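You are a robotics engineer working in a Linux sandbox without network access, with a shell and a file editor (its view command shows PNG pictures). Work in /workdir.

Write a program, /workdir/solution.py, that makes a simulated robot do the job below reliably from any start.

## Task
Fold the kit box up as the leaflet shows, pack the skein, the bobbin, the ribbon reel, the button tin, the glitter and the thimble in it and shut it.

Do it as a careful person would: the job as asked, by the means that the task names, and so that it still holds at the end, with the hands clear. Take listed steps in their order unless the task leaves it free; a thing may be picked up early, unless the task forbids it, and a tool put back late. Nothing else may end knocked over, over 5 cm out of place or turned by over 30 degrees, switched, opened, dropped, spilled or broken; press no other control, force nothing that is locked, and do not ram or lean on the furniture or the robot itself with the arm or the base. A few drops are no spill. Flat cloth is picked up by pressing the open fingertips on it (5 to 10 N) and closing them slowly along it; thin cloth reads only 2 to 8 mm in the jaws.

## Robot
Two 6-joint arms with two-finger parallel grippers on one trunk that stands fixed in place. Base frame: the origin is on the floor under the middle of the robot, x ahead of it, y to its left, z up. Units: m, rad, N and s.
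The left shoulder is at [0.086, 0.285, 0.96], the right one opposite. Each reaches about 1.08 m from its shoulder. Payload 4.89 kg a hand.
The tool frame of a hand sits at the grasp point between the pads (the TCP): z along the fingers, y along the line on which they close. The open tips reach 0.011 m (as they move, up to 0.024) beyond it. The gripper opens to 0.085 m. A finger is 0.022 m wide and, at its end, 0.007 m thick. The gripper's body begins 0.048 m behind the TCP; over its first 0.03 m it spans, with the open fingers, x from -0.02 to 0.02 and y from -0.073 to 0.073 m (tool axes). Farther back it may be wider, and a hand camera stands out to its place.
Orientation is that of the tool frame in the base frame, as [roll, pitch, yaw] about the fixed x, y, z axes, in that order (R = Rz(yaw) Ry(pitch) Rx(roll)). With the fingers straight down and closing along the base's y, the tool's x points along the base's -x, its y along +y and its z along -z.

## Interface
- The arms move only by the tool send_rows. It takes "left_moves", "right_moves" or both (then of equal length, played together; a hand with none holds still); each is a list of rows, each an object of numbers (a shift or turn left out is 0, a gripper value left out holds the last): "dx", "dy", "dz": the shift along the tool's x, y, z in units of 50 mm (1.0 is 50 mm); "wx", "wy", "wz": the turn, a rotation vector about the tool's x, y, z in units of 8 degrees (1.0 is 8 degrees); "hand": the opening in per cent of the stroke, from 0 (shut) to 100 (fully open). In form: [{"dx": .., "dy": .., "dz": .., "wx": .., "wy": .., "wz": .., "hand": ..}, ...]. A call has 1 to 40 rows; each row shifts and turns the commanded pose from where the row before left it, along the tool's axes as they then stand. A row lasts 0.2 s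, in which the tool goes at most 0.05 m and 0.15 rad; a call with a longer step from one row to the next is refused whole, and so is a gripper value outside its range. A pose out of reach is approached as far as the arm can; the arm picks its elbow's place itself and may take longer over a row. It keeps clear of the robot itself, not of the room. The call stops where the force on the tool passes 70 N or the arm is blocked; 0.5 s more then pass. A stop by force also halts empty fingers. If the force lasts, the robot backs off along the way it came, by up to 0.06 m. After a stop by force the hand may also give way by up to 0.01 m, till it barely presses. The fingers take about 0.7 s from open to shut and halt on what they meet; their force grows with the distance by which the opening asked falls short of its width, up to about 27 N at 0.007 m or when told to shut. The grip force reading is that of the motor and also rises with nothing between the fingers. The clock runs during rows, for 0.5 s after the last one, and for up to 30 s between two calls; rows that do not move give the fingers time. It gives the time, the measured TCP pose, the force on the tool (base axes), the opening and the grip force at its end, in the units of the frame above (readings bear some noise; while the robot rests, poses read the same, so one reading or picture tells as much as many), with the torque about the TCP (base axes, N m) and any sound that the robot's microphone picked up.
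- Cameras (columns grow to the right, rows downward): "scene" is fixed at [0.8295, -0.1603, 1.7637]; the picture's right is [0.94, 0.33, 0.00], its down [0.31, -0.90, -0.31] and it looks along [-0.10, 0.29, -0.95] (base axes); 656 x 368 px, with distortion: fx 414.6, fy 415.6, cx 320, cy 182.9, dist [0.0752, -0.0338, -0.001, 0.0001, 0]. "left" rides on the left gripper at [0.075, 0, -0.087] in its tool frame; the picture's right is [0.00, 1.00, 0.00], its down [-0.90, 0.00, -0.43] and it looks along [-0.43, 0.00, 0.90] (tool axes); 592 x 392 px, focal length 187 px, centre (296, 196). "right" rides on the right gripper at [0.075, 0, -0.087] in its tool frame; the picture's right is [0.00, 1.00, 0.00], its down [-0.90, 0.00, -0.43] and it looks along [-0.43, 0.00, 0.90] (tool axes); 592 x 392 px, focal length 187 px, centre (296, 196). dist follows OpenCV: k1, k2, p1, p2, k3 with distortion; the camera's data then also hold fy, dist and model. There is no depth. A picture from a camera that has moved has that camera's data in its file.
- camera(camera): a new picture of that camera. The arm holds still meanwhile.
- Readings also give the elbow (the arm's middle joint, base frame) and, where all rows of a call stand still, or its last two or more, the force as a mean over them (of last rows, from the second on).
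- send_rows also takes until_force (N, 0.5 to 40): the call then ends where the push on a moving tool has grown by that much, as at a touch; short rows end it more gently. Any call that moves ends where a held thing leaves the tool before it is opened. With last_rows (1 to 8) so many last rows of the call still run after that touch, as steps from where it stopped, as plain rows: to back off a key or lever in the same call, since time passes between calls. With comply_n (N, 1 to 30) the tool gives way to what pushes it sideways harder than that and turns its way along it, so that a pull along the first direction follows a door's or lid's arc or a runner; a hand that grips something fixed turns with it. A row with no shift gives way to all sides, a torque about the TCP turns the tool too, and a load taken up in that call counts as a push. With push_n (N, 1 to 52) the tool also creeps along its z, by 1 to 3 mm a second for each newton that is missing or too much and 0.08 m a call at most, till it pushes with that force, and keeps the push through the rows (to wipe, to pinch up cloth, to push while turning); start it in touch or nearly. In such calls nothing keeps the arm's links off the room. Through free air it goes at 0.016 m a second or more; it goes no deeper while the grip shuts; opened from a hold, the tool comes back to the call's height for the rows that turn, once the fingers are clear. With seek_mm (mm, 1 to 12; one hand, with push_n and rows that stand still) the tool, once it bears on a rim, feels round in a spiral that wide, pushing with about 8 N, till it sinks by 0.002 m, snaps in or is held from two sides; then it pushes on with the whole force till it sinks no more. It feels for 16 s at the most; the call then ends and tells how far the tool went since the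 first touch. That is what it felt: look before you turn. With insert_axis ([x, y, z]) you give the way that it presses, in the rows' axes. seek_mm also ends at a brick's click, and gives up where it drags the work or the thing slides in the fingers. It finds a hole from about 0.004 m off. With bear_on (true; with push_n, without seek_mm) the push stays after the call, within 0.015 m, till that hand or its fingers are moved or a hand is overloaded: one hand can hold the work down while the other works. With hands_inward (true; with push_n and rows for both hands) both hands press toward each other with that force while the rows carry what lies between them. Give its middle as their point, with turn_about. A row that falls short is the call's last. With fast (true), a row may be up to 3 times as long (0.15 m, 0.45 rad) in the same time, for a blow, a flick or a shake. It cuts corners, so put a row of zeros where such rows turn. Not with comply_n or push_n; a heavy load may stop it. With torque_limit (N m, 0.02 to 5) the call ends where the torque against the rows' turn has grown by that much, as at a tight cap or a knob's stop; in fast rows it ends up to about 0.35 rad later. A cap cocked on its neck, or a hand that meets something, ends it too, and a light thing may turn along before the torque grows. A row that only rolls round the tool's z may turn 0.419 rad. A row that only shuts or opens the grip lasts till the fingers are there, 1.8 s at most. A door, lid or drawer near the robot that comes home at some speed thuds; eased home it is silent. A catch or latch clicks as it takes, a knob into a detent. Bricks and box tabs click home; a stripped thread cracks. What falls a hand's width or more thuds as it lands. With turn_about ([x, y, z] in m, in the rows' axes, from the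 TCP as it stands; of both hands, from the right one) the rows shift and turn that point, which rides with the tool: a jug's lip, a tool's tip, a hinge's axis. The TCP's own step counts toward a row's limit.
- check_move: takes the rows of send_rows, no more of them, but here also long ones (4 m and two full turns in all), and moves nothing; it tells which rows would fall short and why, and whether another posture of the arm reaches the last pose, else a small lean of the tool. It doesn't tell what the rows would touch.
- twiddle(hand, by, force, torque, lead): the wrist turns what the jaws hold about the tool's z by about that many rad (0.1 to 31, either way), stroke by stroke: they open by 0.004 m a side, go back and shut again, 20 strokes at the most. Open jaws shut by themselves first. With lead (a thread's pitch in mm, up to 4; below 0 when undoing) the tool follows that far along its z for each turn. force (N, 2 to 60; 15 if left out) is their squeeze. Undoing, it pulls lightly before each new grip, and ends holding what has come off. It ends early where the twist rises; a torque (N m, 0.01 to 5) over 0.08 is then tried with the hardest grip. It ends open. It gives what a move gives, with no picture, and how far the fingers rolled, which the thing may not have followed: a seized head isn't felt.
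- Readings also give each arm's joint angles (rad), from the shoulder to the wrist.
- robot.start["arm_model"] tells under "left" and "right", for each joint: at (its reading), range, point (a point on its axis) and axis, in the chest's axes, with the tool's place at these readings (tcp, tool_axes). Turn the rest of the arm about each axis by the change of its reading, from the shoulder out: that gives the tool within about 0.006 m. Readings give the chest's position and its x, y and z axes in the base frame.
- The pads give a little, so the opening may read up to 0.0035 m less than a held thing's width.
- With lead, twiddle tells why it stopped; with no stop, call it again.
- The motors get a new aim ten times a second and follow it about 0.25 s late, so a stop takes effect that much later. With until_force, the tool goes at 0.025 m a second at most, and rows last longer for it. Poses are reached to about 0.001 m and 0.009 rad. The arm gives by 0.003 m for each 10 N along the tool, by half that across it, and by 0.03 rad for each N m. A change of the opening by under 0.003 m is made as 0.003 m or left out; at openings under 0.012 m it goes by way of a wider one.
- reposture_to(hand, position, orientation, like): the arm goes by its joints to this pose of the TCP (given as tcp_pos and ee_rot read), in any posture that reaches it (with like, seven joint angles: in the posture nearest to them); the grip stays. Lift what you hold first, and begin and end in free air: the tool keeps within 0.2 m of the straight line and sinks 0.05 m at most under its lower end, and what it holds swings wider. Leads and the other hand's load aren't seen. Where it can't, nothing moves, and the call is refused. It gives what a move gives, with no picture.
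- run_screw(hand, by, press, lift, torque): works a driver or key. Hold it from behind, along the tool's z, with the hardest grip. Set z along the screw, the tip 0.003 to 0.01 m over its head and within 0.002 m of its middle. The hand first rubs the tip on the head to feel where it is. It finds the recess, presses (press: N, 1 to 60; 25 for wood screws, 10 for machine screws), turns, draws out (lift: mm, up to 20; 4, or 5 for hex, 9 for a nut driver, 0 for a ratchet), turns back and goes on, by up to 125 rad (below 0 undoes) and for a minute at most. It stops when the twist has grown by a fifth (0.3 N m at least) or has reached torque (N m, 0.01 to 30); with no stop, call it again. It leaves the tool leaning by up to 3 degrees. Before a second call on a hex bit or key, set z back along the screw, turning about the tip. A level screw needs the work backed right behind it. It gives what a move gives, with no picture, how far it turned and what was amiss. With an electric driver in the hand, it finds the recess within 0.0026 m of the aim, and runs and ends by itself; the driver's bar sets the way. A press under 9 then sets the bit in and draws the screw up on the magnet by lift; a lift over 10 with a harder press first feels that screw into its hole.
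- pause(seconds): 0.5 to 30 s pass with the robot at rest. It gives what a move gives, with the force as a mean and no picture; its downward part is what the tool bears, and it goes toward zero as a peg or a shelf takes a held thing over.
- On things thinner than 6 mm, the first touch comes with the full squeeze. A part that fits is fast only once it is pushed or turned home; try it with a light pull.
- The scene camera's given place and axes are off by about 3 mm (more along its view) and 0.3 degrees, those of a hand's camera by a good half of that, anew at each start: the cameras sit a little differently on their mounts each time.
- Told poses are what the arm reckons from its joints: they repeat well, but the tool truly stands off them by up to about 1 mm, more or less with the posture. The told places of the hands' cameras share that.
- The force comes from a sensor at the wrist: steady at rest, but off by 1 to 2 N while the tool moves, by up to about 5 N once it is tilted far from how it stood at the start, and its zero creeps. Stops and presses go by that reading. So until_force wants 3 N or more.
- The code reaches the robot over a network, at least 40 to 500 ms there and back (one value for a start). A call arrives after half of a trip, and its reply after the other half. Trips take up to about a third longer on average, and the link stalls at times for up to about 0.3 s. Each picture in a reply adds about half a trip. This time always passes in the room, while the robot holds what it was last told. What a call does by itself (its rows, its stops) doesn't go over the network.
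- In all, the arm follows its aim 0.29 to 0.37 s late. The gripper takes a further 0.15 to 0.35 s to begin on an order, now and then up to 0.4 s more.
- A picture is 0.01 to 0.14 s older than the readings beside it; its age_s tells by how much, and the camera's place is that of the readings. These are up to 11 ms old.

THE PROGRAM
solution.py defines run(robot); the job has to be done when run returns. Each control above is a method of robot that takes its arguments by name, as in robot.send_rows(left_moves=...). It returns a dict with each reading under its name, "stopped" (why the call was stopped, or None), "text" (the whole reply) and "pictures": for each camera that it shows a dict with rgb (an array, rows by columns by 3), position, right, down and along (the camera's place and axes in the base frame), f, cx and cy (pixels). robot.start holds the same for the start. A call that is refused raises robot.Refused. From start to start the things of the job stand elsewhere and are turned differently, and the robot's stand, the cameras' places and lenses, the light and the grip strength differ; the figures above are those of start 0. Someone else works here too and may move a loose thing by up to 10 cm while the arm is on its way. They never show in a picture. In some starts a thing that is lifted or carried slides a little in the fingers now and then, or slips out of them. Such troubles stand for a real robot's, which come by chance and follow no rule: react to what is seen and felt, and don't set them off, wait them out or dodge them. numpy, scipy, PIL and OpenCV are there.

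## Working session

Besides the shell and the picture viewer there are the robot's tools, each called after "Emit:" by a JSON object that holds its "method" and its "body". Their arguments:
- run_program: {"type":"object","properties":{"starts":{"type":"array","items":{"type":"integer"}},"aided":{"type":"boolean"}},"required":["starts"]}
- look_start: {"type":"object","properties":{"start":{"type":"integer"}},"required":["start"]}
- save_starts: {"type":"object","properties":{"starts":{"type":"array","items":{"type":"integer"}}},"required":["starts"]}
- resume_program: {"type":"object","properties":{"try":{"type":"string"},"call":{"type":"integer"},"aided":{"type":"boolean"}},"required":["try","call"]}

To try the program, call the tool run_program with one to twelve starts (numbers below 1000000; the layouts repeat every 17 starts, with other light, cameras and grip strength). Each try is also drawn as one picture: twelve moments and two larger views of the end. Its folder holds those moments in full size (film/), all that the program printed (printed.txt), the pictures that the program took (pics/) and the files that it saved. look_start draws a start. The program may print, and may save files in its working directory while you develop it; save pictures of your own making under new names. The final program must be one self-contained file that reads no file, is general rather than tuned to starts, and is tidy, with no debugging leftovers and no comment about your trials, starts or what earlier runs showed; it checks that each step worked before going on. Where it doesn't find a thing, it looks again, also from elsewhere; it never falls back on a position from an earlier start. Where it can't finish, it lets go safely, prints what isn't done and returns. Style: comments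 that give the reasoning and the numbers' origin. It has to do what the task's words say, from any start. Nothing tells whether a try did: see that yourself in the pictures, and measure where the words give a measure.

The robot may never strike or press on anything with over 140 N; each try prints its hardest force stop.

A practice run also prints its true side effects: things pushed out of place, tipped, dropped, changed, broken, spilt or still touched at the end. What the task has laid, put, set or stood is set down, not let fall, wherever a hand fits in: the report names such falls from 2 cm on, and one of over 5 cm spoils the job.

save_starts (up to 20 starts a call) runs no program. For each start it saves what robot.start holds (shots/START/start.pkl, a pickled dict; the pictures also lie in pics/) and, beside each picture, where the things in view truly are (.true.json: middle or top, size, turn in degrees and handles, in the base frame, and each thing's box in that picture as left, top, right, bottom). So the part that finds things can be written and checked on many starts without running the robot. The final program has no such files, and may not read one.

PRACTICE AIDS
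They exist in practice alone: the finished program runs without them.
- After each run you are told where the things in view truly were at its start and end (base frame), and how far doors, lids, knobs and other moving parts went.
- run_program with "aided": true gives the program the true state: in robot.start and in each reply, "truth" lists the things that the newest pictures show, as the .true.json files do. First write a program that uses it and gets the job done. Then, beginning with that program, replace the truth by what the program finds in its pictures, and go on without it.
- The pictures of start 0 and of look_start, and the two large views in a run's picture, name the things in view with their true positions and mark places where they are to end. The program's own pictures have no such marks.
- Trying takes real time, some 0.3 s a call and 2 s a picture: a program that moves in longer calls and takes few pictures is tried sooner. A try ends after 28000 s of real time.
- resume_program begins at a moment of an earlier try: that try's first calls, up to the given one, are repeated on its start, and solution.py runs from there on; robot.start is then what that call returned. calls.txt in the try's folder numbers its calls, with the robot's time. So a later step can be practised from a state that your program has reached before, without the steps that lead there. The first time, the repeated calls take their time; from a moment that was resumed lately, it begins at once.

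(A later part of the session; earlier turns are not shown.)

```bash
cd /workdir; ls -d runs/036*; for r in runs/036*; do echo $r; grep -E "locate|====|STOP|top |Error|Trouble|heard" $r/log.txt | cut -c1-260; done | head -120
```

```text
runs/036_start0
runs/036_start11
runs/036_start5
runs/036_start0
14 t30 R[-29.9  -0.6   1.2] F[0. 0. 1.] w0 STOP stopped in row 8 (right hand): the force on the tool changed by as much as was asked; the commanded pose now lies on the row's line, as far along as the tool got 
top 739.600423331545 {'left': array([ 0.7,  0.7,  0.2, -0.1,  0.1, -0. ]), 'right': array([-0.3, -1.2,  5.5, -0.1,  0.2, -0.1]), 'scene': array([-0.6, -0.7,  0.6,  0.2, -0.2, -0.1])} est@[626.7 231.9 739.6] 13.1 
===== survey call 30
    locate 2 True ['390/478'] est@[626.2 231.4 739.6] 13.1  | true@[-0.3 -0.4] -0.1 tilt0
    locate 2 False ['395/532', '81/113', '34/38', '33/83'] est@[626.5 233.1 739.6] 13.2 rs=91 rfe=-37 rbe=-36 | true@[ 0.4 -0.2] -0.2 tilt0 rs=92 rfe=-39 rbe=-39
    locate 3 True ['663/828', '81/113', '63/73', '62/118'] est@[626.4 233.  739.6] 13.1 rs=91 rfe=-37 rbe=-36 | true@[ 0.6 -0.1] -0.1 tilt0 rs=92 rbe=-39
===== right side call 54
    locate 2 True ['303/474'] est@[626.4 233.1 739.6] 13.3 rs=91 rfe=-37 rbe=-37 | true@[ 0.5 -0.2] -0.3 tilt0 rs=92 rfe=-39 rbe=-39
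    locate 2 True ['281/446'] est@[580.  100.  739.6] -0.1 rs=91 rfe=-38 rbe=-37 | true@[0. 0.] 0.1 tilt0 rs=91 rfe=-39 rbe=-39
===== moved1 call 65
    locate 2 True ['496/581'] est@[580.6 102.1 739.6] -0.0 rs=90 rfe=-39 rbe=-36 | true@[-0.6 -2.1] 0.0 tilt0 rs=91 rfe=-39 rbe=-39
    locate 2 True ['522/655', '50/80', '35/56', '36/58'] est@[582.2 101.4 739.6] 0.1 rs=90 rfe=-39 rbe=-36 ls=93 lfe=-42 lbe=-41 | true@[-0.2 -2.4] -0.1 tilt0 rs=91 rfe=-39 rbe=-39 ls=93 lfe=-41 lbe=-41
===== left side call 83
    locate 2 True ['458/560'] est@[582.1  99.3 739.6] -0.0 rs=91 rfe=-39 rbe=-38 ls=92 lfe=-40 lbe=-40 | true@[-0.1 -0.3] 0.0 tilt0 rs=91 rfe=-39 rbe=-39 ls=93 lfe=-41 lbe=-41
    locate 2 False ['478/620', '0/17'] est@[582.2  99.7 739.6] -0.0 rs=88 rfe=120 rbe=-38 ls=92 lfe=-40 lbe=-40 | true@[-0.2  0.3] 0.0 tilt0 rs=88 rfe=92 ls=93 lbe=-40
    locate 3 True ['631/809', '29/56'] est@[582.3  99.7 739.6] 0.0 rs=88 rfe=93 rbe=-38 ls=92 lfe=-40 lbe=-40 | true@[-0.3  0.3] -0.0 tilt0 rs=88 rfe=92 rbe=-39 ls=93 lfe=-41 lbe=-40
===== right front ear call 104
    locate 2 True ['295/379'] est@[583.   99.9 739.6] 0.0 rs=89 rfe=93 rbe=-38 ls=91 lfe=-40 lbe=-41 | true@[-1.   0.1] -0.0 tilt0 rs=88 rfe=92 rbe=-39 ls=93 lfe=-41 lbe=-40
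    locate 2 True ['353/479', '10/22'] est@[583.6 100.2 739.6] -0.1 rs=89 rfe=93 rbe=-38 ls=88 lfe=93 lbe=-40 | true@[-0.6 -0.2] 0.1 tilt0 rs=88 rbe=-39 ls=88 lfe=92
===== left front ear call 122
    locate 2 True ['491/601'] est@[582.9  99.9 739.6] -0.1 rs=88 rfe=93 rbe=-38 ls=88 lfe=92 lbe=-39 | true@[0.1 0.1] 0.1 tilt0 rs=88 rfe=92 rbe=-39 ls=88 lfe=92
    locate 2 True ['492/625', '24/43'] est@[582.9  99.8 739.6] -0.1 rs=89 rfe=92 rbe=91 ls=88 lfe=91 lbe=-39 | true@[0.1 0.2] 0.1 tilt0 rs=88 rfe=92 rbe=92 ls=88 lfe=91
===== right back ear call 138
    locate 2 True ['518/648'] est@[583.6 101.5 739.6] -0.0 rs=88 rfe=94 rbe=90 ls=89 lfe=92 lbe=-40 | true@[-0.6 -1.5] 0.0 tilt0 rs=88 rfe=92 rbe=92 ls=88 lfe=91 lbe=-40
    locate 2 True ['501/656', '24/42'] est@[583.5 101.2 739.6] 0.0 rs=88 rfe=94 rbe=90 ls=90 lfe=91 lbe=92 | true@[-0.5 -1.2] -0.0 tilt0 rs=88 rfe=92 rbe=92 ls=89 lfe=91 lbe=92
===== left back ear call 157
    locate 2 True ['280/381'] est@[583.7 101.7 739.6] 0.0 rs=87 rfe=92 rbe=89 ls=91 lfe=92 lbe=92 | true@[-0.7 -1.7] -0.0 tilt0 rs=88 rbe=92 lbe=92
185 t325 l[69.3 -4.9  8.5] F[-16.   1.   6.] w0 R[85.3 -4.4 54.8] F[10.  2. 32.] w0  ['heard: click, click']
    locate 2 False ['217/237', '0/0', '72/78', '5/6'] est@[584.6 103.3 739.6] 0.4 rs=87 rfe=92 rbe=89 ls=91 lfe=92 lbe=92 fw=91 wt=120 | true@[-1.6 -2.3] -0.4 tilt0 rs=89 rfe=90 rbe=92 ls=89 lfe=90 fw=89 wt=89 iw=90
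    locate 3 False ['298/321', '0/0', '117/121', '1/3'] est@[584.5 103.3 739.6] 0.3 rs=87 rfe=92 rbe=89 ls=91 lfe=92 lbe=92 fw=90 wt=136 iw=27 | true@[-1.5 -2.3] -0.3 tilt0 rs=89 rfe=90 rbe=92 ls=89 lfe=90 fw=89 wt=89 iw=90
    locate 5 False ['429/595', '11/18', '121/189', '36/108'] est@[583.3 103.2 739.6] 0.4 rs=87 rfe=92 rbe=89 ls=91 lfe=92 lbe=92 fw=91 wt=58 iw=86 | true@[-0.3 -2.2] -0.4 tilt0 rs=89 rfe=90 ls=89 lfe=90 fw=89 wt=89 iw=90
    locate 5 False ['429/595', '11/18', '121/189', '36/108'] est@[583.3 103.2 739.6] 0.4 rs=87 rfe=92 rbe=89 ls=91 lfe=92 lbe=92 fw=91 wt=58 iw=86 | true@[-0.3 -2.2] -0.4 tilt0 rs=89 rfe=90 ls=89 lfe=90 fw=89 wt=89 iw=90
    locate 6 False ['512/577', '11/18', '167/185', '39/58'] est@[583.3 103.2 739.6] 0.4 rs=88 rfe=92 rbe=89 ls=91 lfe=92 lbe=92 fw=91 wt=59 iw=80 | true@[-0.3 -2.2] -0.4 tilt0 rs=89 rfe=90 rbe=92 ls=89 lfe=90 fw=89 wt=89 iw=90
    locate 6 False ['67/384', '1/4', '0/0', '13/58'] est@[583.  118.6 739.6] 3.4 rs=87 rfe=92 rbe=89 ls=91 lfe=92 lbe=92 fw=101 wt=27 iw=84 | true@[ -1.  -17.5] -3.4 tilt0 rs=89 rfe=90 rbe=92 ls=89 lfe=90 fw=89 wt=89 iw=90
    locate 7 False ['376/511', '23/39', '0/0', '61/124'] est@[583.8 102.9 739.6] 0.7 rs=88 rfe=92 rbe=89 ls=91 lfe=92 lbe=92 fw=99 wt=29 iw=53 | true@[-0.8 -1.9] -0.7 tilt0 rs=89 rfe=90 ls=89 lfe=90 lbe=92 fw=89 wt=89 iw=90
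    locate 7 False ['374/509', '23/39', '0/0', '61/124'] est@[583.8 102.9 739.6] 0.7 rs=88 rfe=92 rbe=89 ls=91 lfe=92 lbe=92 fw=99 wt=29 iw=53 | true@[-0.8 -1.9] -0.7 tilt0 rs=89 rfe=90 ls=89 lfe=90 lbe=92 fw=89 wt=89 iw=90
    raise Trouble('the box was not seen well enough')
<run_path>.Trouble: the box was not seen well enough
runs/036_start11
15 t30 R[-30.8  -0.1   2.7] F[0. 0. 1.] w0 STOP stopped in row 7 (right hand): the force on the tool changed by as much as was asked; the commanded pose now lies on the row's line, as far along as the tool got 
top 739.7000042148593 {'left': array([-0.6,  1.3, -1.2, -0.1, -0.2,  0. ]), 'right': array([-0.5,  0.1,  1.6,  0.1, -0.2,  0. ]), 'scene': array([ 0.9,  1.7, -5.4, -0.3,  0. , -0.2])} est@[549.8 365.  739.7] 11.3 
===== survey call 24
    locate 2 True ['382/499'] est@[550.1 365.5 739.7] 11.4  | true@[-1.1 -0.3] -0.4 tilt0
    locate 2 True ['474/567', '90/95', '58/71', '31/36'] est@[550.2 368.  739.7] 11.2 rs=91 rfe=-39 rbe=-37 | true@[-0.4 -0.9] -0.2 tilt0 rs=92 rfe=-38 rbe=-38
===== right side call 42
===== moved1 call 42
    locate 2 True ['360/416'] est@[550.3 368.  739.7] 11.3 rs=92 rfe=-38 rbe=-37 | true@[-0.5 -0.9] -0.3 tilt0 rs=92 rbe=-38
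    locate 2 False ['324/423', '64/77', '18/22', '34/76'] est@[551.3 367.5 739.7] 10.7 rs=91 rfe=-39 rbe=-38 ls=94 lfe=-41 lbe=-43 | true@[-0.4 -0.4] 0.3 tilt0 rs=92 rfe=-38 rbe=-38 ls=93 lfe=-41 lbe=-41
    locate 3 True ['505/626', '65/78', '42/51', '56/100'] est@[551.3 367.4 739.7] 10.7 rs=91 rfe=-38 rbe=-38 ls=94 lfe=-41 lbe=-40 | true@[-0.4 -0.4] 0.3 tilt0 rs=92 rfe=-38 rbe=-38 ls=93 lfe=-41 lbe=-41
===== left side call 68
    locate 2 True ['358/446'] est@[551.8 368.  739.7] 10.6 rs=91 rfe=-38 rbe=-39 ls=91 lfe=-41 lbe=-43 | true@[-0.9 -0.8] 0.4 tilt0 rs=92 rfe=-38 rbe=-38 ls=93 lbe=-41
    locate 2 False ['295/477', '10/35'] est@[552.1 368.8 739.7] 10.9 rs=89 rfe=80 rbe=-39 ls=92 lfe=-41 lbe=-44 | true@[-0.2 -0.8] 0.1 tilt0 rs=87 rfe=92 ls=93 lbe=-41
    locate 3 True ['621/766', '28/49'] est@[551.9 368.5 739.7] 10.8 rs=87 rfe=94 rbe=-37 ls=92 lfe=-42 lbe=-44 | true@[ 0.  -0.5] 0.2 tilt0 rs=87 rfe=92 rbe=-38 ls=93 lfe=-41 lbe=-41
===== right front ear call 87
    locate 2 True ['201/326'] est@[552.3 369.2 739.7] 10.9 rs=86 rfe=93 rbe=-37 ls=93 lfe=-42 lbe=-43 | true@[-0.5 -1.1] 0.1 tilt0 rs=87 rfe=92 rbe=-38 ls=93 lfe=-41 lbe=-41
    locate 2 True ['341/445', '9/16'] est@[552.4 368.5 739.7] 10.7 rs=87 rfe=94 rbe=-39 ls=89 lfe=94 lbe=-42 | true@[-0.5 -0.4] 0.3 tilt0 rs=87 rbe=-38 ls=88 lfe=93
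===== left front ear call 103
    locate 2 True ['429/546'] est@[551.4 368.3 739.7] 10.6 rs=87 rfe=93 rbe=-39 ls=88 lfe=94 lbe=-42 | true@[ 0.6 -0.4] 0.4 tilt0 rs=87 rfe=92 rbe=-38 ls=88 lfe=93
    locate 2 True ['430/557', '25/35'] est@[552.1 368.6 739.7] 10.6 rs=88 rfe=93 rbe=92 ls=88 lfe=94 lbe=-42 | true@[-0.2 -0.6] 0.4 tilt0 rs=88 rfe=92 rbe=92 ls=88 lfe=93
===== right back ear call 118
    locate 2 True ['495/627'] est@[552.2 369.8 739.7] 10.7 rs=88 rfe=93 rbe=91 ls=89 lfe=94 lbe=-41 | true@[-0.6 -1.7] 0.3 tilt0 rs=88 rfe=92 rbe=92 ls=88 lfe=93 lbe=-41
    locate 2 True ['514/659', '25/43'] est@[552.5 369.8 739.7] 10.6 rs=88 rfe=92 rbe=91 ls=88 lfe=93 lbe=92 | true@[ 0.3 -0.8] 0.4 tilt0 rs=88 rfe=92 rbe=92 ls=87 lfe=93 lbe=93
===== left back ear call 135
    locate 2 True ['293/402'] est@[552.1 370.2 739.7] 10.5 rs=87 rfe=92 rbe=92 ls=90 lfe=94 lbe=92 | true@[ 0.6 -1.3] 0.5 tilt0 rbe=92 lbe=93
    locate 2 False ['200/288', '6/21', '0/0', '35/54'] est@[556.2 375.1 739.7] 9.1 rs=89 rfe=92 rbe=92 ls=92 lfe=94 lbe=93 fw=21 wt=91 iw=136 | true@[ 0.6 -1.2] -0.1 tilt0 rs=90 rfe=89 rbe=92 ls=90 lfe=89 fw=52 wt=52 iw=50
    locate 3 False ['281/474', '5/40', '0/0', '35/94'] est@[556.4 375.1 739.7] 9.2 rs=89 rfe=92 rbe=92 ls=91 lfe=94 lbe=92 fw=16 wt=89 iw=135 | true@[ 0.4 -1.2] -0.2 tilt0 rs=90 rfe=89 rbe=92 ls=90 lfe=89 fw=52 wt=52 iw=50
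    locate 5 False ['616/858', '12/64', '0/0', '37/89'] est@[556.8 375.2 739.7] 9.2 rs=89 rfe=92 rbe=92 ls=91 lfe=94 lbe=92 fw=29 wt=93 iw=130 | true@[ 0.  -1.2] -0.2 tilt0 rs=90 rfe=89 rbe=92 ls=90 lfe=89 lbe=93 fw=52 iw=50
    locate 5 False ['616/858', '12/64', '0/0', '37/89'] est@[556.8 375.2 739.7] 9.2 rs=89 rfe=92 rbe=92 ls=91 lfe=94 lbe=92 fw=29 wt=93 iw=130 | true@[ 0.  -1.2] -0.2 tilt0 rs=90 rfe=89 rbe=92 ls=90 lfe=89 lbe=93 fw=52 iw=50
    locate 6 False ['752/1053', '12/81', '0/0', '38/91'] est@[556.8 375.1 739.7] 9.3 rs=89 rfe=92 rbe=92 ls=91 lfe=94 lbe=92 fw=30 wt=92 iw=130 | true@[ 0.  -1.1] -0.3 tilt0 rs=90 rfe=89 rbe=92 ls=90 lfe=89 lbe=93 fw=52 iw=50
    locate 6 False ['748/1048', '12/82', '0/0', '35/86'] est@[556.8 375.1 739.7] 9.3 rs=89 rfe=92 rbe=92 ls=91 lfe=94 lbe=92 fw=27 wt=93 iw=130 | true@[ 0.1 -1.1] -0.3 tilt0 rs=90 rfe=89 rbe=92 ls=90 lfe=89 lbe=93 fw=52 iw=50
    locate 7 False ['998/1367', '10/81', '0/0', '60/116'] est@[557.  375.  739.7] 9.3 rs=89 rfe=92 rbe=92 ls=91 lfe=94 lbe=92 fw=37 wt=87 iw=114 | true@[-0.2 -1. ] -0.3 tilt0 rs=90 rfe=89 rbe=92 ls=90 lfe=89 fw=52 wt=52 iw=50
    locate 7 False ['997/1367', '10/81', '0/0', '60/116'] est@[557.  375.  739.7] 9.3 rs=89 rfe=92 rbe=92 ls=91 lfe=94 lbe=92 fw=37 wt=87 iw=114 | true@[-0.2 -1. ] -0.3 tilt0 rs=90 rfe=89 rbe=92 ls=90 lfe=89 fw=52 wt=52 iw=50
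    raise Trouble('the box was not seen well enough')
<run_path>.Trouble: the box was not seen well enough
runs/036_start5
13 t33 R[-29.2   0.7   2.5] F[ 0. -0.  1.] w0 STOP stopped in row 7 (right hand): the force on the tool changed by as much as was asked; the commanded pose now lies on the row's line, as far along as the tool got 
top 740.2003468842562 {'left': array([ 1.3, -0.1, -0.9,  0. , -0.1, -0.1]), 'right': array([-1. , -2.2, -0. ,  0.1, -0. ,  0.2]), 'scene': array([-1.4, -0.2,  0.8,  0. , -0.2, -0. ])} est@[ 651.7 -152.4  740.2] -37.0 
===== survey call 20
    locate 2 True ['366/463'] est@[ 651.8 -152.3  740.2] -36.9  | true@[-0.9 -0.3] -0.1 tilt0
    locate 2 True ['432/522', '90/94', '30/36', '50/71'] est@[ 654.8 -149.5  740.2] -37.1 rs=92 rfe=-40 rbe=-41 | true@[-1.1 -1.5] 0.1 tilt0 rs=93 rfe=-41 rbe=-41
===== right side call 43
    locate 2 True ['357/459'] est@[ 654.  -150.2  740.2] -37.3 rs=93 rfe=-41 rbe=-42 | true@[-0.9 -0.4] 0.3 tilt0 rs=93 rfe=-41 rbe=-41
    locate 2 True ['311/440'] est@[ 610.4 -100.3  740.2] -20.1 rs=92 rfe=-42 rbe=-41 | true@[-1.  -1.2] 0.1 tilt0 rs=93 rfe=-41 rbe=-41
===== moved1 call 58
    locate 2 True ['474/583'] est@[ 610.5 -100.1  740.2] -20.2 rs=93 rfe=-41 rbe=-41 | true@[-1.1 -1.4] 0.2 tilt0 rs=93 rfe=-41 rbe=-41
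    locate 2 True ['506/662', '41/82', '38/58', '33/59'] est@[ 610.9 -100.4  740.2] -19.9 rs=93 rfe=-41 rbe=-41 ls=94 lfe=-40 lbe=-42 | true@[-0.2 -1.8] -0.1 tilt0 rs=93 rfe=-41 rbe=-41 ls=93 lfe=-40 lbe=-40
===== left side call 78
    locate 2 True ['440/574'] est@[ 610.4 -102.5  740.2] -20.2 rs=94 rfe=-42 rbe=-42 ls=93 lfe=-40 lbe=-39 | true@[-0.6  0.3] 0.2 tilt0 rs=93 rfe=-41 rbe=-41 ls=93 lfe=-40 lbe=-40
    locate 2 True ['507/653', '21/41'] est@[ 611.7 -102.9  740.2] -20.1 rs=90 rfe=95 rbe=-41 ls=93 lfe=-40 lbe=-38 | true@[-1.9  0.3] 0.1 tilt0 rs=89 rfe=95 ls=93 lbe=-40
===== right front ear call 92
    locate 2 True ['317/373'] est@[ 612.3 -102.   740.2] -19.9 rs=89 rfe=95 rbe=-41 ls=93 lfe=-40 lbe=-38 | true@[-2.2 -0.8] -0.1 tilt0 rs=89 rfe=95 rbe=-41 ls=93 lfe=-40 lbe=-40
    locate 2 False ['283/450', '10/14'] est@[ 612.1 -102.8  740.2] -20.1 rs=89 rfe=96 rbe=-40 ls=93 lfe=73 lbe=-37 | true@[-1.  -0.5] 0.1 tilt0 rs=89 rbe=-41 ls=88 lfe=93
    locate 3 True ['593/697', '30/36'] est@[ 612.4 -102.4  740.2] -20.0 rs=89 rfe=96 rbe=-41 ls=87 lfe=94 lbe=-39 | true@[-1.1 -1. ] 0.0 tilt0 rs=89 rfe=95 rbe=-41 ls=88 lfe=93 lbe=-40
===== left front ear call 111
    locate 2 True ['495/612'] est@[ 612.  -103.3  740.2] -20.1 rs=89 rfe=96 rbe=-42 ls=87 lfe=94 lbe=-38 | true@[-1.1 -0. ] 0.1 tilt0 rs=89 rfe=95 rbe=-41 ls=88 lfe=93
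    locate 2 True ['483/623', '22/41'] est@[ 612.1 -103.   740.2] -20.2 rs=90 rfe=95 rbe=93 ls=87 lfe=94 lbe=-38 | true@[-1.1 -0.4] 0.2 tilt0 rs=89 rfe=95 rbe=94 ls=88 lfe=93
===== right back ear call 125
    locate 2 True ['492/642'] est@[ 613.  -101.5  740.2] -19.9 rs=89 rfe=96 rbe=92 ls=89 lfe=93 lbe=-41 | true@[-1.4 -2.1] -0.1 tilt0 rs=89 rfe=95 rbe=94 ls=88 lfe=93 lbe=-40
    locate 2 True ['477/653', '20/41'] est@[ 612.  -102.4  740.2] -20.1 rs=90 rfe=93 rbe=92 ls=88 lfe=93 lbe=92 | true@[-0.7 -0.9] 0.1 tilt0 rs=89 rfe=95 rbe=94 ls=88 lfe=93 lbe=93
===== left back ear call 141
    locate 2 True ['294/398'] est@[ 611.6 -103.1  740.2] -20.2 rs=90 rfe=95 rbe=92 ls=87 lfe=93 lbe=92 | true@[-0.6 -0.1] 0.2 tilt0 rbe=94 ls=88 lbe=93
168 t357 L[90.2  9.  52.8] F[13.  2. 29.] w0 R[69.   5.3  8.9] F[-17.  -0.   6.] w0  ['heard: click, click']
    locate 2 False ['204/258', '1/2', '0/11', '48/78'] est@[ 613.9 -105.3  740.2] -19.9 rs=88 rfe=95 rbe=92 ls=89 lfe=93 lbe=92 fw=86 wt=58 iw=115 | true@[-1.9 -0.4] -0.1 tilt0 rs=89 rfe=90 ls=89 lfe=90 lbe=93 fw=89 wt=91 iw=88
    locate 3 False ['188/253', '0/0', '0/0', '43/94'] est@[ 614.1 -105.3  740.2] -20.0 rs=89 rfe=95 rbe=92 ls=89 lfe=93 lbe=92 fw=99 wt=29 iw=59 | true@[-2.  -0.4] -0.0 tilt0 rs=89 rfe=90 ls=89 lfe=90 lbe=93 fw=89 wt=91 iw=88
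    locate 5 False ['486/536', '0/0', '0/0', '37/49'] est@[ 613.1 -105.   740.2] -19.9 rs=89 rfe=95 rbe=92 ls=89 lfe=93 lbe=92 fw=97 wt=33 iw=84 | true@[-1.  -0.4] -0.1 tilt0 rs=89 rfe=90 rbe=94 ls=89 lfe=90 lbe=93 fw=89 wt=91 iw=88
    locate 5 False ['486/536', '0/0', '0/0', '37/49'] est@[ 613.1 -104.9  740.2] -19.9 rs=89 rfe=95 rbe=92 ls=89 lfe=93 lbe=92 fw=97 wt=33 iw=84 | true@[-1.  -0.4] -0.1 tilt0 rs=89 rfe=90 rbe=94 ls=89 lfe=90 lbe=93 fw=89 wt=91 iw=88
    locate 6 False ['519/577', '0/0', '0/0', '37/49'] est@[ 613.1 -105.   740.2] -19.9 rs=89 rfe=95 rbe=92 ls=89 lfe=93 lbe=92 fw=97 wt=33 iw=84 | true@[-1.  -0.4] -0.1 tilt0 rs=89 rfe=90 ls=89 lfe=90 lbe=93 fw=89 wt=91 iw=88
    locate 6 False ['519/577', '0/0', '0/0', '37/49'] est@[ 613.1 -105.   740.2] -19.9 rs=89 rfe=95 rbe=92 ls=89 lfe=93 lbe=92 fw=97 wt=33 iw=84 | true@[-1.  -0.4] -0.1 tilt0 rs=89 rfe=90 ls=89 lfe=90 lbe=93 fw=89 wt=91 iw=88
    locate 7 False ['580/709', '0/0', '0/0', '80/154'] est@[ 613.  -104.9  740.2] -19.9 rs=89 rfe=95 rbe=92 ls=89 lfe=93 lbe=92 fw=99 wt=26 iw=48 | true@[-0.9 -0.5] -0.1 tilt0 rs=89 rfe=90 ls=89 lfe=90 lbe=93 fw=89 wt=91 iw=88
    locate 7 False ['579/708', '0/0', '0/0', '81/156'] est@[ 613.  -104.8  740.2] -19.9 rs=89 rfe=95 rbe=92 ls=89 lfe=93 lbe=92 fw=99 wt=26 iw=48 | true@[-0.9 -0.5] -0.1 tilt0 rs=89 rfe=90 ls=89 lfe=90 lbe=93 fw=89 wt=91 iw=88
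    raise Trouble('the box was not seen well enough')
<run_path>.Trouble: the box was not seen well enough
```

```bash
cd /workdir; for r in runs/036*; do echo $r; awk '/===== left back ear/{f=1} f' $r/log.txt | grep -v -E "locate|pic" | head -27 | cut -c1-170; done
```

```text
runs/036_start0
===== left back ear call 157
    begin 3.3 ['left', -1] least 20 (array([-120.,  -35.,    7.]), [0.19, 0.32, -0.93])
158 t276 L[209.4   7.1  80.6] F[-0.  0.  0.] w0  
159 t277   
160 t278 L[210.    8.3  79.9] F[-0.  0.  0.] w0  
161 t281 R[-120.3  -35.2   78.5] F[0. 0. 1.] w0  
162 t282   
163 t283 R[-120.4  -35.2   76.4] F[0. 0. 1.] w0  
    begin 3.3 ['left', -1] least 20 (array([-120.,  -35.,    7.]), [0.19, 0.32, -0.93])
166 t285 R[-120.8  -35.7   12.1] F[ 0.  0. -0.] w0  
167 t286 R[-120.4  -35.2    6.5] F[-3. -2. 19.] w0  
168 t287 R[-120.4  -35.2    6.4] F[-5. -3. 27.] w0  
169 t288 L[209.8   7.9  80.8] F[ 1. -0. -0.] w0 r[-120.4  -35.2    6.4] F[-5. -3. 27.] w0  
170 t289 L[209.4   7.6   6.5] F[-1. -0.  0.] w0 r[-120.4  -35.2    6.4] F[-5. -3. 27.] w0  
171 t291 L[202.7  10.8   1.4] F[20.  2. -0.] w0 r[-121.7  -35.1    6.5] F[-10.  -2.  29.] w0  
172 t292 L[202.6  10.8   1.4] F[18.  3.  0.] w0 r[-121.7  -35.2    6.5] F[-10.  -2.  29.] w0  
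173 t295 L[177.8   9.6  44. ] F[7. 2. 6.] w0 r[-121.8  -35.2    6.5] F[-9. -2. 28.] w0  
174 t297 L[206.5   8.3  29.4] F[-1. -0.  0.] w0 r[-121.7  -35.2    6.5] F[-10.  -2.  28.] w0  
175 t302 L[56.5  8.  64.2] F[ 2. -0.  4.] w0 r[-121.5  -35.     6.5] F[-9. -1. 28.] w0  
176 t304 L[36.6  8.1 55.6] F[-1.  1.  3.] w0 r[-121.4  -35.1    6.5] F[-8. -2. 28.] w0  
177 t305 R[-120.2  -35.7   76.6] F[ 0.  0. -1.] w0  
178 t306   
179 t307 L[38.  8. 54.] F[-1. -1.  3.] w0  
180 t312 R[ 96.8 -86.4  97.2] F[0. 0. 0.] w0  
181 t314 R[97.2 -7.6 72.8] F[ 0. -2.  0.] w0  
182 t316 l[36.6  8.9 52.7] F[-5.  5. -5.] w0 R[92.4 -8.  58.7] F[ 6. -3. 41.] w0  
183 t318 L[51.  -1.1  8.9] F[-5.  4.  3.] w0 r[91.4 -7.5 54. ] F[ 2. -1. 34.] w0  
runs/036_start11
===== left back ear call 135
    begin 3.1 ['left', -1] least 68 (array([-120.,  -35.,    8.]), [0.25, 0.43, -0.87])
136 t243 L[209.3   8.2  79.9] F[ 0. -0.  0.] w0  
137 t245 R[-119.5  -34.8   78.4] F[-0.  0.  1.] w0  
    begin 3.1 ['left', -1] least 68 (array([-120.,  -36.,    8.]), [0.25, 0.43, -0.87])
140 t246 R[-119.5  -35.9   14.8] F[-1. -1.  0.] w0  
141 t248 R[-119.1  -35.5    8.3] F[-2. -3. 17.] w0  
142 t249 R[-119.2  -35.5    8.1] F[-4. -4. 25.] w0  
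143 t249 R[-119.2  -35.5    8.2] F[-5. -5. 28.] w0  
144 t250 L[209.2   8.2  80.4] F[ 0. -0. -0.] w0 r[-119.2  -35.5    8.2] F[-5. -5. 28.] w0  
145 t252 L[208.8   8.8   6. ] F[-0. -0.  1.] w0 r[-119.2  -35.5    8.2] F[-5. -5. 28.] w0  
146 t254 L[202.1  10.9   1.3] F[23.  3.  0.] w0 r[-121.6  -35.6    8.1] F[-10.  -5.  30.] w0  
147 t254 L[202.1  10.7   0.7] F[15.  4.  0.] w0 r[-121.7  -35.6    8.1] F[-11.  -5.  30.] w0  
148 t258 L[179.4  10.4  44.6] F[9. 4. 8.] w0 r[-121.7  -35.5    8.1] F[-10.  -5.  29.] w0  
149 t259 L[205.6   8.8  28.6] F[-1. -0.  0.] w0 r[-121.4  -35.5    8.1] F[-10.  -4.  29.] w0  
150 t264 L[55.3  8.8 63.3] F[ 2. -1.  4.] w0 r[-121.1  -35.3    8.2] F[-9. -4. 29.] w0  
151 t266 L[36.   8.8 55.1] F[ 2. -1.  2.] w0 r[-121.   -35.3    8.2] F[-8. -5. 29.] w0  
152 t267 l[36.7  9.1 54.2] F[ 2. -2.  2.] w0 R[-119.5  -36.2   78. ] F[-0. -0. -0.] w0  
153 t268 l[36.7  9.1 54.2] F[ 2. -2.  2.] w0  
154 t270 L[38.   7.9 53.6] F[ 1. -0.  2.] w0  
155 t274 R[ 97.3 -85.3  97.4] F[ 1. -0. -0.] w0  
156 t275 R[97.6 -6.9 72.6] F[ 0. -2.  1.] w0  
157 t278 l[36.4  8.2 52.2] F[-3.  3. -6.] w0 R[92.1 -8.2 56.2] F[ 4. -6. 30.] w0  
158 t280 L[49.8 -1.5  8.7] F[-5.  0.  3.] w0 r[91.4 -8.  54.4] F[-0. -6. 27.] w0  
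159 t284 L[67.9 -4.3 13.3] F[-22.  -3.  16.] w0 R[91.1 -9.3 56. ] F[16. -2. 28.] w0  
160 t286 l[68.3 -4.5 12.1] F[-20.  -2.  13.] w0 R[85.4 -7.  55.5] F[ 9. -7. 25.] w0  
161 t288 L[45.9 -3.7 10.6] F[ 1. -2. -2.] w0 R[86.6 -7.  55.4] F[-3. -9. 28.] w0  
runs/036_start5
===== left back ear call 141
    begin 2.6 ['right', 1] least 76 (array([-120.,   35.,    7.]), [0.19, -0.32, -0.93])
142 t300 R[209.2  -8.8  80.1] F[-0.  1.  0.] w0  
143 t302 L[-119.6   35.4   76.7] F[1. 0. 0.] w0  
    begin 2.6 ['right', 1] least 76 (array([-120.,   36.,    7.]), [0.19, -0.32, -0.93])
146 t305   
147 t306 R[210.8  -6.5  79.6] F[ 0. -0.  0.] w0  
148 t308 L[-119.3   35.8   12.7] F[-0. -0.  0.] w0  
149 t309 L[-119.3   35.9    6. ] F[-4. -0. 20.] w0  
150 t310 L[-119.2   35.9    6. ] F[-3. -0. 25.] w0  
151 t312 L[-119.2   36.     5.9] F[-7.  0. 30.] w0  
152 t314 l[-119.1   36.     5.9] F[-7. -0. 31.] w0 R[210.7  -8.1  79.6] F[-0. -0. -0.] w0  
153 t316 l[-119.1   36.     5.9] F[-7. -0. 30.] w0 R[210.6  -7.6   5.1] F[1. 0. 0.] w0  
154 t318 l[-119.3   35.9    5.9] F[-8.  0. 31.] w0 R[203.8  -8.6   0.4] F[18. -0.  2.] w0  
155 t322 l[-119.5   35.9    5.9] F[-8.  1. 31.] w0 R[179.1  -9.1  43.4] F[10. -2.  9.] w0  
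156 t323 l[-119.6   35.9    5.9] F[-7.  0. 31.] w0 R[207.5  -7.9  28. ] F[0. 0. 0.] w0  
157 t329 l[-119.5   36.     5.9] F[-7.  0. 31.] w0 R[57.5 -7.6 63.3] F[3. 0. 4.] w0  
158 t331 l[-119.5   36.     5.9] F[-7.  0. 30.] w0 R[38.4 -7.4 54.6] F[ 1. -1.  3.] w0  
159 t333 L[-119.8   36.1   76.3] F[0. 0. 0.] w0  
160 t335   
161 t336 R[37.5 -7.3 53.3] F[ 1. -1.  3.] w0  
162 t343 L[96.8 86.1 96. ] F[-0.  1.  0.] w0  
163 t344   
164 t346 L[97.5 86.3 97.4] F[-1.  1.  0.] w0  
165 t347 L[97.9  7.  72.4] F[1. 1. 0.] w0  
166 t350 L[92.4  8.5 53.8] F[ 5.  3. 33.] w0 r[36.7 -8.8 52. ] F[-4. -3. -6.] w0  
167 t353 l[92.8  8.2 52.5] F[ 3.  3. 30.] w0 R[50.9  1.8  8.9] F[-5. -2.  1.] w0  
```

```bash
cd /workdir; sed -n '/^183 t/,/^189/p' runs/036_start0/log.txt | cut -c1-150;  sed -n '/^167 t/,/^172/p' runs/036_start5/log.txt | cut -c1-150; for r in runs/036*; do echo $r; grep -B1 -A1 -E "^[0-9]+ t[0-9]+ +$" $r/log.txt | grep -v "^--" | head -24 | cut -c1-80; done; grep -l roll7 runs/0[12]*/solution.py | head -3; ls runs | head -30 | tr '\n' ' '
```

```text
183 t318 L[51.  -1.1  8.9] F[-5.  4.  3.] w0 r[91.4 -7.5 54. ] F[ 2. -1. 34.] w0  
184 t322 L[69.  -4.5  9.7] F[-20.   3.   9.] w0 R[90.2 -7.5 53.7] F[14.  2. 32.] w0  
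185 t325 l[69.3 -4.9  8.5] F[-16.   1.   6.] w0 R[85.3 -4.4 54.8] F[10.  2. 32.] w0  ['heard: click, click']
186 t326 L[45.5 -3.6 11.4] F[ 1.  1. -3.] w0 R[85.8 -4.5 54.4] F[-1. -1. 32.] w0  
187 t328 R[ 91.9 -85.1 113.2] F[ 0.  0. -1.] w0  
188 t329 L[36.1 -3.2 73.3] F[-0.  1. -3.] w0  
189   pic left true@[-0.7 -0.7] -0.0 tilt0 rs=89 rfe=90 rbe=92 ls=89 lfe=90 fw=89 wt=89 iw=90
167 t353 l[92.8  8.2 52.5] F[ 3.  3. 30.] w0 R[50.9  1.8  8.9] F[-5. -2.  1.] w0  
168 t357 L[90.2  9.  52.8] F[13.  2. 29.] w0 R[69.   5.3  8.9] F[-17.  -0.   6.] w0  ['heard: click, click']
169 t360 L[84.9  6.3 53.9] F[ 9.  1. 28.] w0 r[70.5  5.5  8.5] F[-12.   1.   5.] w0  
170 t361 L[87.1  6.2 53.6] F[-2.  3. 31.] w0 R[45.3  3.8 10.5] F[-0.  0. -2.] w0  
171 t363 L[ 92.5  84.6 113.1] F[1. 0. 0.] w0  
172 t365 R[35.7  4.  73.2] F[-1.  0. -2.] w0  
runs/036_start0
16 t34 L[-159.5  231.1  335.7] F[-1. -0. -0.] w85  
17 t35   
18 t36 L[-158.3  230.1  335.5] F[-0.  0. -0.] w85  
19 t41 R[-348.1 -589.6  332.6] F[0. 0. 0.] w0  
20 t42   
21 t43 R[-348.1 -588.3  336.9] F[ 0.  0. -0.] w0  
22 t47 L[268.  -83.7 149.9] F[1. 1. 0.] w85  
23 t48   
24 t49 L[265.5 -84.9 149. ] F[ 1. -0.  0.] w85  
25 t54 R[-29.3  -1.6  92.7] F[-0. -0. -0.] w0  
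26 t55   
27   pic left true@[-0.9 -0.8] -0.1 tilt0
28 t57 L[350.8 -60.9 140.7] F[-1.  0.  0.] w85  
29 t58   
30   pic left true@[-0.9 -0.8] -0.1 tilt0
32 t65 L[-1.  33.3 78.8] F[ 1.  0. -0.] w0  
33 t66   
34 t67 L[-0.1 35.  77. ] F[ 0. -0.  0.] w0  
51 t98 R[-24.7 -37.3 170.9] F[ 0. -0. -0.] w85  
52 t99   
53 t100 R[-25.7 -37.5 170.7] F[ 0. -0.  0.] w85  
85 t158 L[-30.1  21.2  77.4] F[-1.  1.  0.] w0  
86 t159   
87 t160 L[-30.5  20.1  76.4] F[-1.  1.  0.] w0  
runs/036_start11
7 t17 R[-10.2 -43.9 148.6] F[0. 0. 0.] w85  
8 t18   
9   pic right true@[-1.9 -0.7] -0.4 tilt0
17 t36 L[298.7 -82.7 148. ] F[1. 0. 0.] w85  
18 t38   
19   pic left true@[-0.8  0.1] -0.3 tilt0
21 t44 L[381.4 -77.6 148.2] F[-1. -0. -1.] w85  
22 t46   
23 t47 L[381.8 -79.  148.3] F[-1. -0. -0.] w85  
25 t50 R[  -0.2 -159.8   79.1] F[ 0. -1.  0.] w0  
26 t51   
27 t54 L[ 0.6 34.7 76.7] F[-1.  1.  1.] w0  
43 t90 L[ 20.9 160.7  78.3] F[ 1. -1. -1.] w0  
44 t91   
45 t92 L[ 20.  160.5  80.3] F[ 2. -0. -1.] w0  
65 t128 L[ 11.1 127.4 169.8] F[ 0. -0. -0.] w85  
66 t129   
67 t130 L[  9.  126.4 171.2] F[-0.  0.  0.] w85  
84 t157 L[ 51.1  18.3 165.5] F[-0.  0. -0.] w85  
85 t158   
86 t159 L[ 50.3  18.  164.7] F[-1.  0. -0.] w85  
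    begin 0.6 ['right', 'right back ear', 270, 0] least 39 (array([31., 20.,  8.
108 t191   
109 t192 R[ -91.7 -137.2   84.1] F[0. 0. 0.] w0  
runs/036_start5
17 t42 R[371.7 -24.9 147.1] F[ 0. -0.  0.] w85  
18 t43   
19 t44 R[371.8 -24.7 149.1] F[ 0. -0.  0.] w85  
21 t49 R[   0.3 -161.8   80.3] F[ 1. -0. -0.] w0  
22 t50   
23 t52 R[  -0.3 -159.5   80.3] F[ 0. -0.  0.] w0  
44 t101 R[-28.  -90.4  99.3] F[ 1. -0. -0.] w34  
45 t102   
46 t104 R[-30.  -91.  100.2] F[ 0.  0. -0.] w34  
49 t108 R[-31.2 -90.2 100.5] F[ 0.  0. -0.] w34  
50 t109   
51 t111 R[-30.1 -90.9 100.5] F[ 0.  0. -0.] w34  
93 t198 L[-30.2 -19.7  77. ] F[ 1. -2. -1.] w0  
94 t200   
95 t201 L[-30.1 -19.8  78.2] F[ 1. -2. -1.] w0  
    begin 2.6 ['right', 1] least 76 (array([-120.,   36.,    7.]), [0.19, -0.32,
146 t305   
147 t306 R[210.8  -6.5  79.6] F[ 0. -0.  0.] w0  
159 t333 L[-119.8   36.1   76.3] F[0. 0. 0.] w0  
160 t335   
161 t336 R[37.5 -7.3 53.3] F[ 1. -1.  3.] w0  
162 t343 L[96.8 86.1 96. ] F[-0.  1.  0.] w0  
163 t344   
164 t346 L[97.5 86.3 97.4] F[-1.  1.  0.] w0  
runs/022_start0/solution.py
runs/023_start0/solution.py
runs/024_start0/solution.py
002_start0 003_start0 004_start0 005_start0 006_start0 007_start0 008_start0 009_start0 010_start0 011_start0 012_start0 013_start0 014_start0 015_start0 016_start0 017_start0 018_start0 019_start0 020_start0 021_start0 022_start0 023_start0 024_start0 025_start0 026_start0 027_start0 028_start0 029_start0 030_start0 031_start0 
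```

```bash
cd /workdir; for r in 020 021 022; do echo == $r; grep -A6 "^def run" runs/${r}_start0/solution.py | tail -6; cut -c1-150 runs/${r}_start0/printed.txt | grep -v "^$" | tail -42 | head -40; done | cut -c1-140 | head -130
```

```text
== 020
def run(robot):
    b=Bot(robot)
    b.only=('wall','side','front ear')
    roll5(b,L,R)
62 lean l tip [46.7 15.  58.5] F [ 0.6 -1.4  3.3] w 0.0  
63   look left BOX [-1.3  0.9  1. ] y90.0 t0; front wall=91; inner wall=58; left front ear=92; left side=87; right front ear=93; wall top=36
64 round r tip [ 92.6 -25.2  70.7] F [1.3 0.5 1.2] w 0.0  
65 press r tip [ 86.1 -25.7  53. ] F [ 1.3 -1.3 22.2] w 0.0  
66   look left BOX [-1.3  1.9  1. ] y91.0 t0; front wall=91; inner wall=55; left front ear=92; left side=87; right front ear=93; right side=
67 b25 l tip [41.4 15.3 38.4] F [-2.1 -0.2  2.6] w 0.0  
67  r tip [ 91.2 -21.4  53. ] F [ 1.4 -1.2 19.2] w 0.0  
68   look left BOX [-1.3  1.9  1. ] y91.0 t0; front wall=91; inner wall=57; left front ear=92; left side=87; right front ear=93; right side=
69 b55 l tip [55.5 15.4 21.2] F [-4.7  0.1  0.9] w 0.0  
69  r tip [ 91.9 -21.4  52.9] F [ 3.7 -0.1 18.2] w 0.0  
70   look left BOX [-1.3  1.9  1. ] y91.0 t0; front wall=89; inner wall=64; left front ear=91; left side=88; right front ear=91; right side=
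71 b72 l tip [65.6 15.5 15.4] F [-7.8  0.1  0.3] w 0.0  
71  r tip [ 92.1 -21.5  52.8] F [ 4.3 -0.2 18.3] w 0.0  
72   look left BOX [-1.3  1.9  2. ] y90.0 t0; front wall=89; inner wall=70; left front ear=90; left side=89; right front ear=90; right side=
73 b85 l tip [72.3 16.3 15.3] F [-14.4   2.6   5.4] w 0.0  
73  r tip [ 94.6 -22.2  52.8] F [ 9.6 -0.7 17.6] w 0.0  
74   look left BOX [5.7 6.9 1. ] y86.0 t0; front wall=90; inner wall=75; left front ear=90; left side=89; right front ear=90; right side=89;
75 b90 l tip [75.7 16.  15.3] F [-17.1   3.2   5.7] w 0.0  
75  r tip [ 95.8 -22.9  52.5] F [13.6 -1.2 16.7] w 0.0  
76   look left BOX [8.7 9.9 1. ] y84.0 t0; front wall=90; inner wall=76; left front ear=90; left side=89; right front ear=90; right side=89;
77 more l tip [69.3 16.2 10.2] F [-17.4   2.5   9.4] w 0.0  
78   look left BOX [11.7 12.9  1. ] y81.0 t0; front wall=90; inner wall=77; left front ear=91; left side=89; right front ear=91; right side=
79 half r tip [ 90.1 -27.1  50.7] F [14.  -1.3 17.5] w 0.0  
80   look left BOX [11.7 12.9  1. ] y81.0 t0; front wall=90; inner wall=77; left front ear=91; left side=89; right front ear=91; right side=
81 flat r tip [ 88.4 -26.4  51.1] F [13.2 -0.1 21.4] w 0.0  
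82   look left BOX [11.7 12.9  1. ] y81.0 t0; front wall=90; inner wall=77; left front ear=91; left side=89; right front ear=91; right side=
83 more l tip [70.3 15.9 10.2] F [-20.6   2.9  13.8] w 0.0  
84   look left BOX [11.7 13.9  1. ] y81.0 t0; front wall=90; inner wall=76; left front ear=91; left side=89; right front ear=91; right side=
85 away l tip [52.3 15.8  8. ] F [2.1 0.5 6.5] w 0.0  
86   look left BOX [10.7 13.9  1. ] y81.0 t0; front wall=91; inner wall=56; left front ear=92; left side=89; right front ear=92; right side=
87 away r tip [ 82.5 -19.1  90.7] F [1.  1.  0.5] w 0.0  
88   look left BOX [ 9.7 13.9  1. ] y81.0 t0; front wall=52; inner wall=44; left front ear=89; left side=89; right front ear=89; right side=
== 021
def run(robot):
    b=Bot(robot)
    b.only=('wall',)
    roll6(b,L,R)
62 lean l tip [46.8  8.  58.6] F [ 0.  -1.5  3.6] w 0.0  
63 round r tip [ 92.6 -17.8  71. ] F [1.1 0.6 1.1] w 0.0  
64 press r tip [ 85.7 -17.7  51.8] F [ 2.5 -4.2 30.4] w 0.0  
65   look left BOX [-0.3  1.9  1. ] y91.0 t0; front wall=91; inner wall=38; wall top=57
66 b65 l tip [59.3  8.4 13.3] F [-5.7  1.2  4.3] w 0.0  
66  r tip [ 91.3 -13.8  53.1] F [ 3.1 -1.7 28. ] w 0.0  
67   look left BOX [-0.3  1.9  1. ] y91.0 t0; front wall=90; inner wall=63; wall top=91
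68 u68 l tip [64.3  8.4 13.7] F [-10.1   0.6   2.2] w 0.0  
68  r tip [ 92.1 -13.6  53. ] F [ 5.6 -1.3 27.8] w 0.0  
69   look left BOX [-0.3  1.9  1. ] y91.0 t0; front wall=89; inner wall=63; wall top=96
70 u73 l tip [67.2  8.4 14.2] F [-15.6   1.   -1.4] w 0.0  
70  r tip [ 93.8 -13.9  53. ] F [10.4 -0.3 26.9] w 0.0  
71   look left BOX [1.7 3.9 1. ] y89.0 t0; front wall=89; inner wall=68; wall top=93
72 u77 l tip [71.2  8.8 15.8] F [-15.8   1.6  -3.4] w 0.0  
72  r tip [ 94.3 -14.2  53.1] F [11.  -0.7 27.4] w 0.0  
73   look left BOX [3.7 5.9 1. ] y88.0 t0; front wall=90; inner wall=77; wall top=85
74 u81 l tip [74.1  8.7 17.6] F [-18.5   1.5  -2.9] w 0.0  
74  r tip [ 95.  -14.3  53. ] F [13.6 -0.7 26.5] w 0.0  
75   look left BOX [5.7 6.9 1. ] y87.0 t0; front wall=90; inner wall=82; wall top=82
76 u84 l tip [76.6  8.7 18.6] F [-19.    1.9  -2.1] w 0.0  
76  r tip [ 95.8 -14.5  52.9] F [15.9 -0.7 26.1] w 0.0  
77   look left BOX [6.7 7.9 1. ] y86.0 t0; front wall=90; inner wall=87; wall top=78
78 u87 l tip [79.5  8.5 19.4] F [-21.8   0.4  -0.1] w 0.0  
78  r tip [ 96.6 -15.   53.3] F [18.2 -0.8 26.1] w 0.0  
79   look left BOX [7.7 8.9 1. ] y85.0 t0; front wall=90; inner wall=92; wall top=75
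80 drag l tip [79.3  8.1 16.9] F [-15.8   1.8  12.8] w 0.0  
81   look left BOX [7.7 8.9 1. ] y85.0 t0; front wall=91; inner wall=93; wall top=75
82 flat r tip [ 88.8 -17.5  52.2] F [15.1  1.4 28.3] w 0.0  
83   look left BOX [7.7 8.9 1. ] y85.0 t0; front wall=91; inner wall=93; wall top=75
84 away l tip [48.4  8.3  9. ] F [-1.1  0.2  0. ] w 0.0  
85   look left BOX [6.7 8.9 1. ] y85.0 t0; front wall=90; inner wall=93; wall top=76
86 away r tip [ 81.3 -11.4  97.8] F [0.7 1.1 0.8] w 0.0  
87   look left BOX [6.7 7.9 2. ] y85.0 t0; front wall=52; inner wall=54; wall top=52
== 022
def run(robot):
    b=Bot(robot)
    b.only=('wall',)
    roll7(b,L,R)
62 lean l tip [46.8 -5.3 58.3] F [-0.1  0.9  3.8] w 0.0  
63 round r tip [ 93.9 -14.3  74.9] F [  2.  -13.    7.1] w 0.0  
64 press r tip [ 88.1 -15.   51.8] F [  8.7 -14.4  29.1] w 0.0  
65   look left BOX [-0.3  2.9  1. ] y91.0 t0; front wall=91; inner wall=57; wall top=46
66 b65 l tip [59.2 -5.7 13.9] F [-6.5  1.3  5.5] w 0.0  
66  r tip [ 93.3 -10.1  51.8] F [ 6.  -7.6 27.4] w 0.0  
67   look left BOX [-0.3  3.9  1. ] y91.0 t0; front wall=91; inner wall=82; wall top=72
68 u68 l tip [65.4 -5.8 13.9] F [-7.  -0.1  3.2] w 0.0  
68 u68 r tip [ 88.  -13.9  49.5] F [12.9 -6.  26.1] w 0.0  
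69   look left BOX [-0.3  3.9  1. ] y91.0 t0; front wall=91; inner wall=88; wall top=74
70 u73 l tip [68.2 -5.4 14.3] F [-11.6   2.    0.3] w 0.0  
70 u73 r tip [ 85.8 -12.8  49.8] F [14.2 -3.4 25.6] w 0.0  
71   look left BOX [-2.3  4.9  1. ] y91.0 t0; front wall=90; inner wall=93; wall top=75
72 u77 l tip [73.1 -5.4 17.3] F [-12.6   1.4   0.1] w 0.0  
72 u77 r tip [ 86.  -12.7  49.9] F [16.3 -1.7 25. ] w 0.0  
73   look left BOX [-2.3  4.9  1. ] y91.0 t0; front wall=90; inner wall=105; wall top=69
74 u81 l tip [76.  -5.5 18.4] F [-12.7  -0.6  -0.2] w 0.0  
74 u81 r tip [ 85.  -12.6  49.8] F [17.7 -0.5 25. ] w 0.0  
75   look left BOX [-3.3  4.9  1. ] y91.0 t0; front wall=90; inner wall=109; wall top=71
76 u84 l tip [76.1 -5.5 18.4] F [-21.    0.4  -0.5] w 0.0  
76 u84 r tip [ 85.  -12.6  49.8] F [22.7 -0.6 24. ] w 0.0  
77   look left BOX [-3.3  4.9  1. ] y91.0 t0; front wall=90; inner wall=109; wall top=71
78 u87 l tip [76.3 -5.5 18.4] F [-30.8   1.2  -0.2] w 0.0  
78 u87 r tip [ 85.  -12.6  49.8] F [23.3 -0.6 23.7] w 0.0  
79   look left BOX [-3.3  4.9  1. ] y91.0 t0; front wall=90; inner wall=109; wall top=71
80 u89 l tip [76.9 -5.9 18.3] F [-35.9   1.6   1.4] w 0.0  
80 u89 r tip [ 85.7 -12.9  49.8] F [28.5  0.9 22.6] w 0.0  
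81   look left BOX [-2.3  4.9  1. ] y91.0 t0; front wall=90; inner wall=109; wall top=72
82 drag l tip [77.2 -6.1 16. ] F [-24.    1.2  12.9] w 0.0  
82 drag r tip [ 85.5 -13.2  50. ] F [14.5 -2.8 24.2] w 0.0  
83   look left BOX [-2.3  4.9  1. ] y91.0 t0; front wall=90; inner wall=105; wall top=75
84 flat r tip [ 85.7 -11.2  50.9] F [13.4  1.6 26.4] w 0.0  ['heard: click, click']
85   look left BOX [-0.3  4.9  1. ] y91.0 t0; front wall=90; inner wall=97; wall top=84
86 away l tip [54.4 -5.7 16.8] F [-0.8 -0.   0.2] w 0.0  
86 away r tip [ 87.  -11.   50.9] F [-0.9 -1.3 28.7] w 0.0  
87   look left BOX [-0.3  4.9  2. ] y91.0 t0; front wall=90; inner wall=92; wall top=87
88 away r tip [84.3 -5.2 98.2] F [0.8 0.9 0.6] w 0.0  
89   look left BOX [-1.3  4.9  2. ] y91.0 t0; front wall=89; inner wall=92; wall top=87
```

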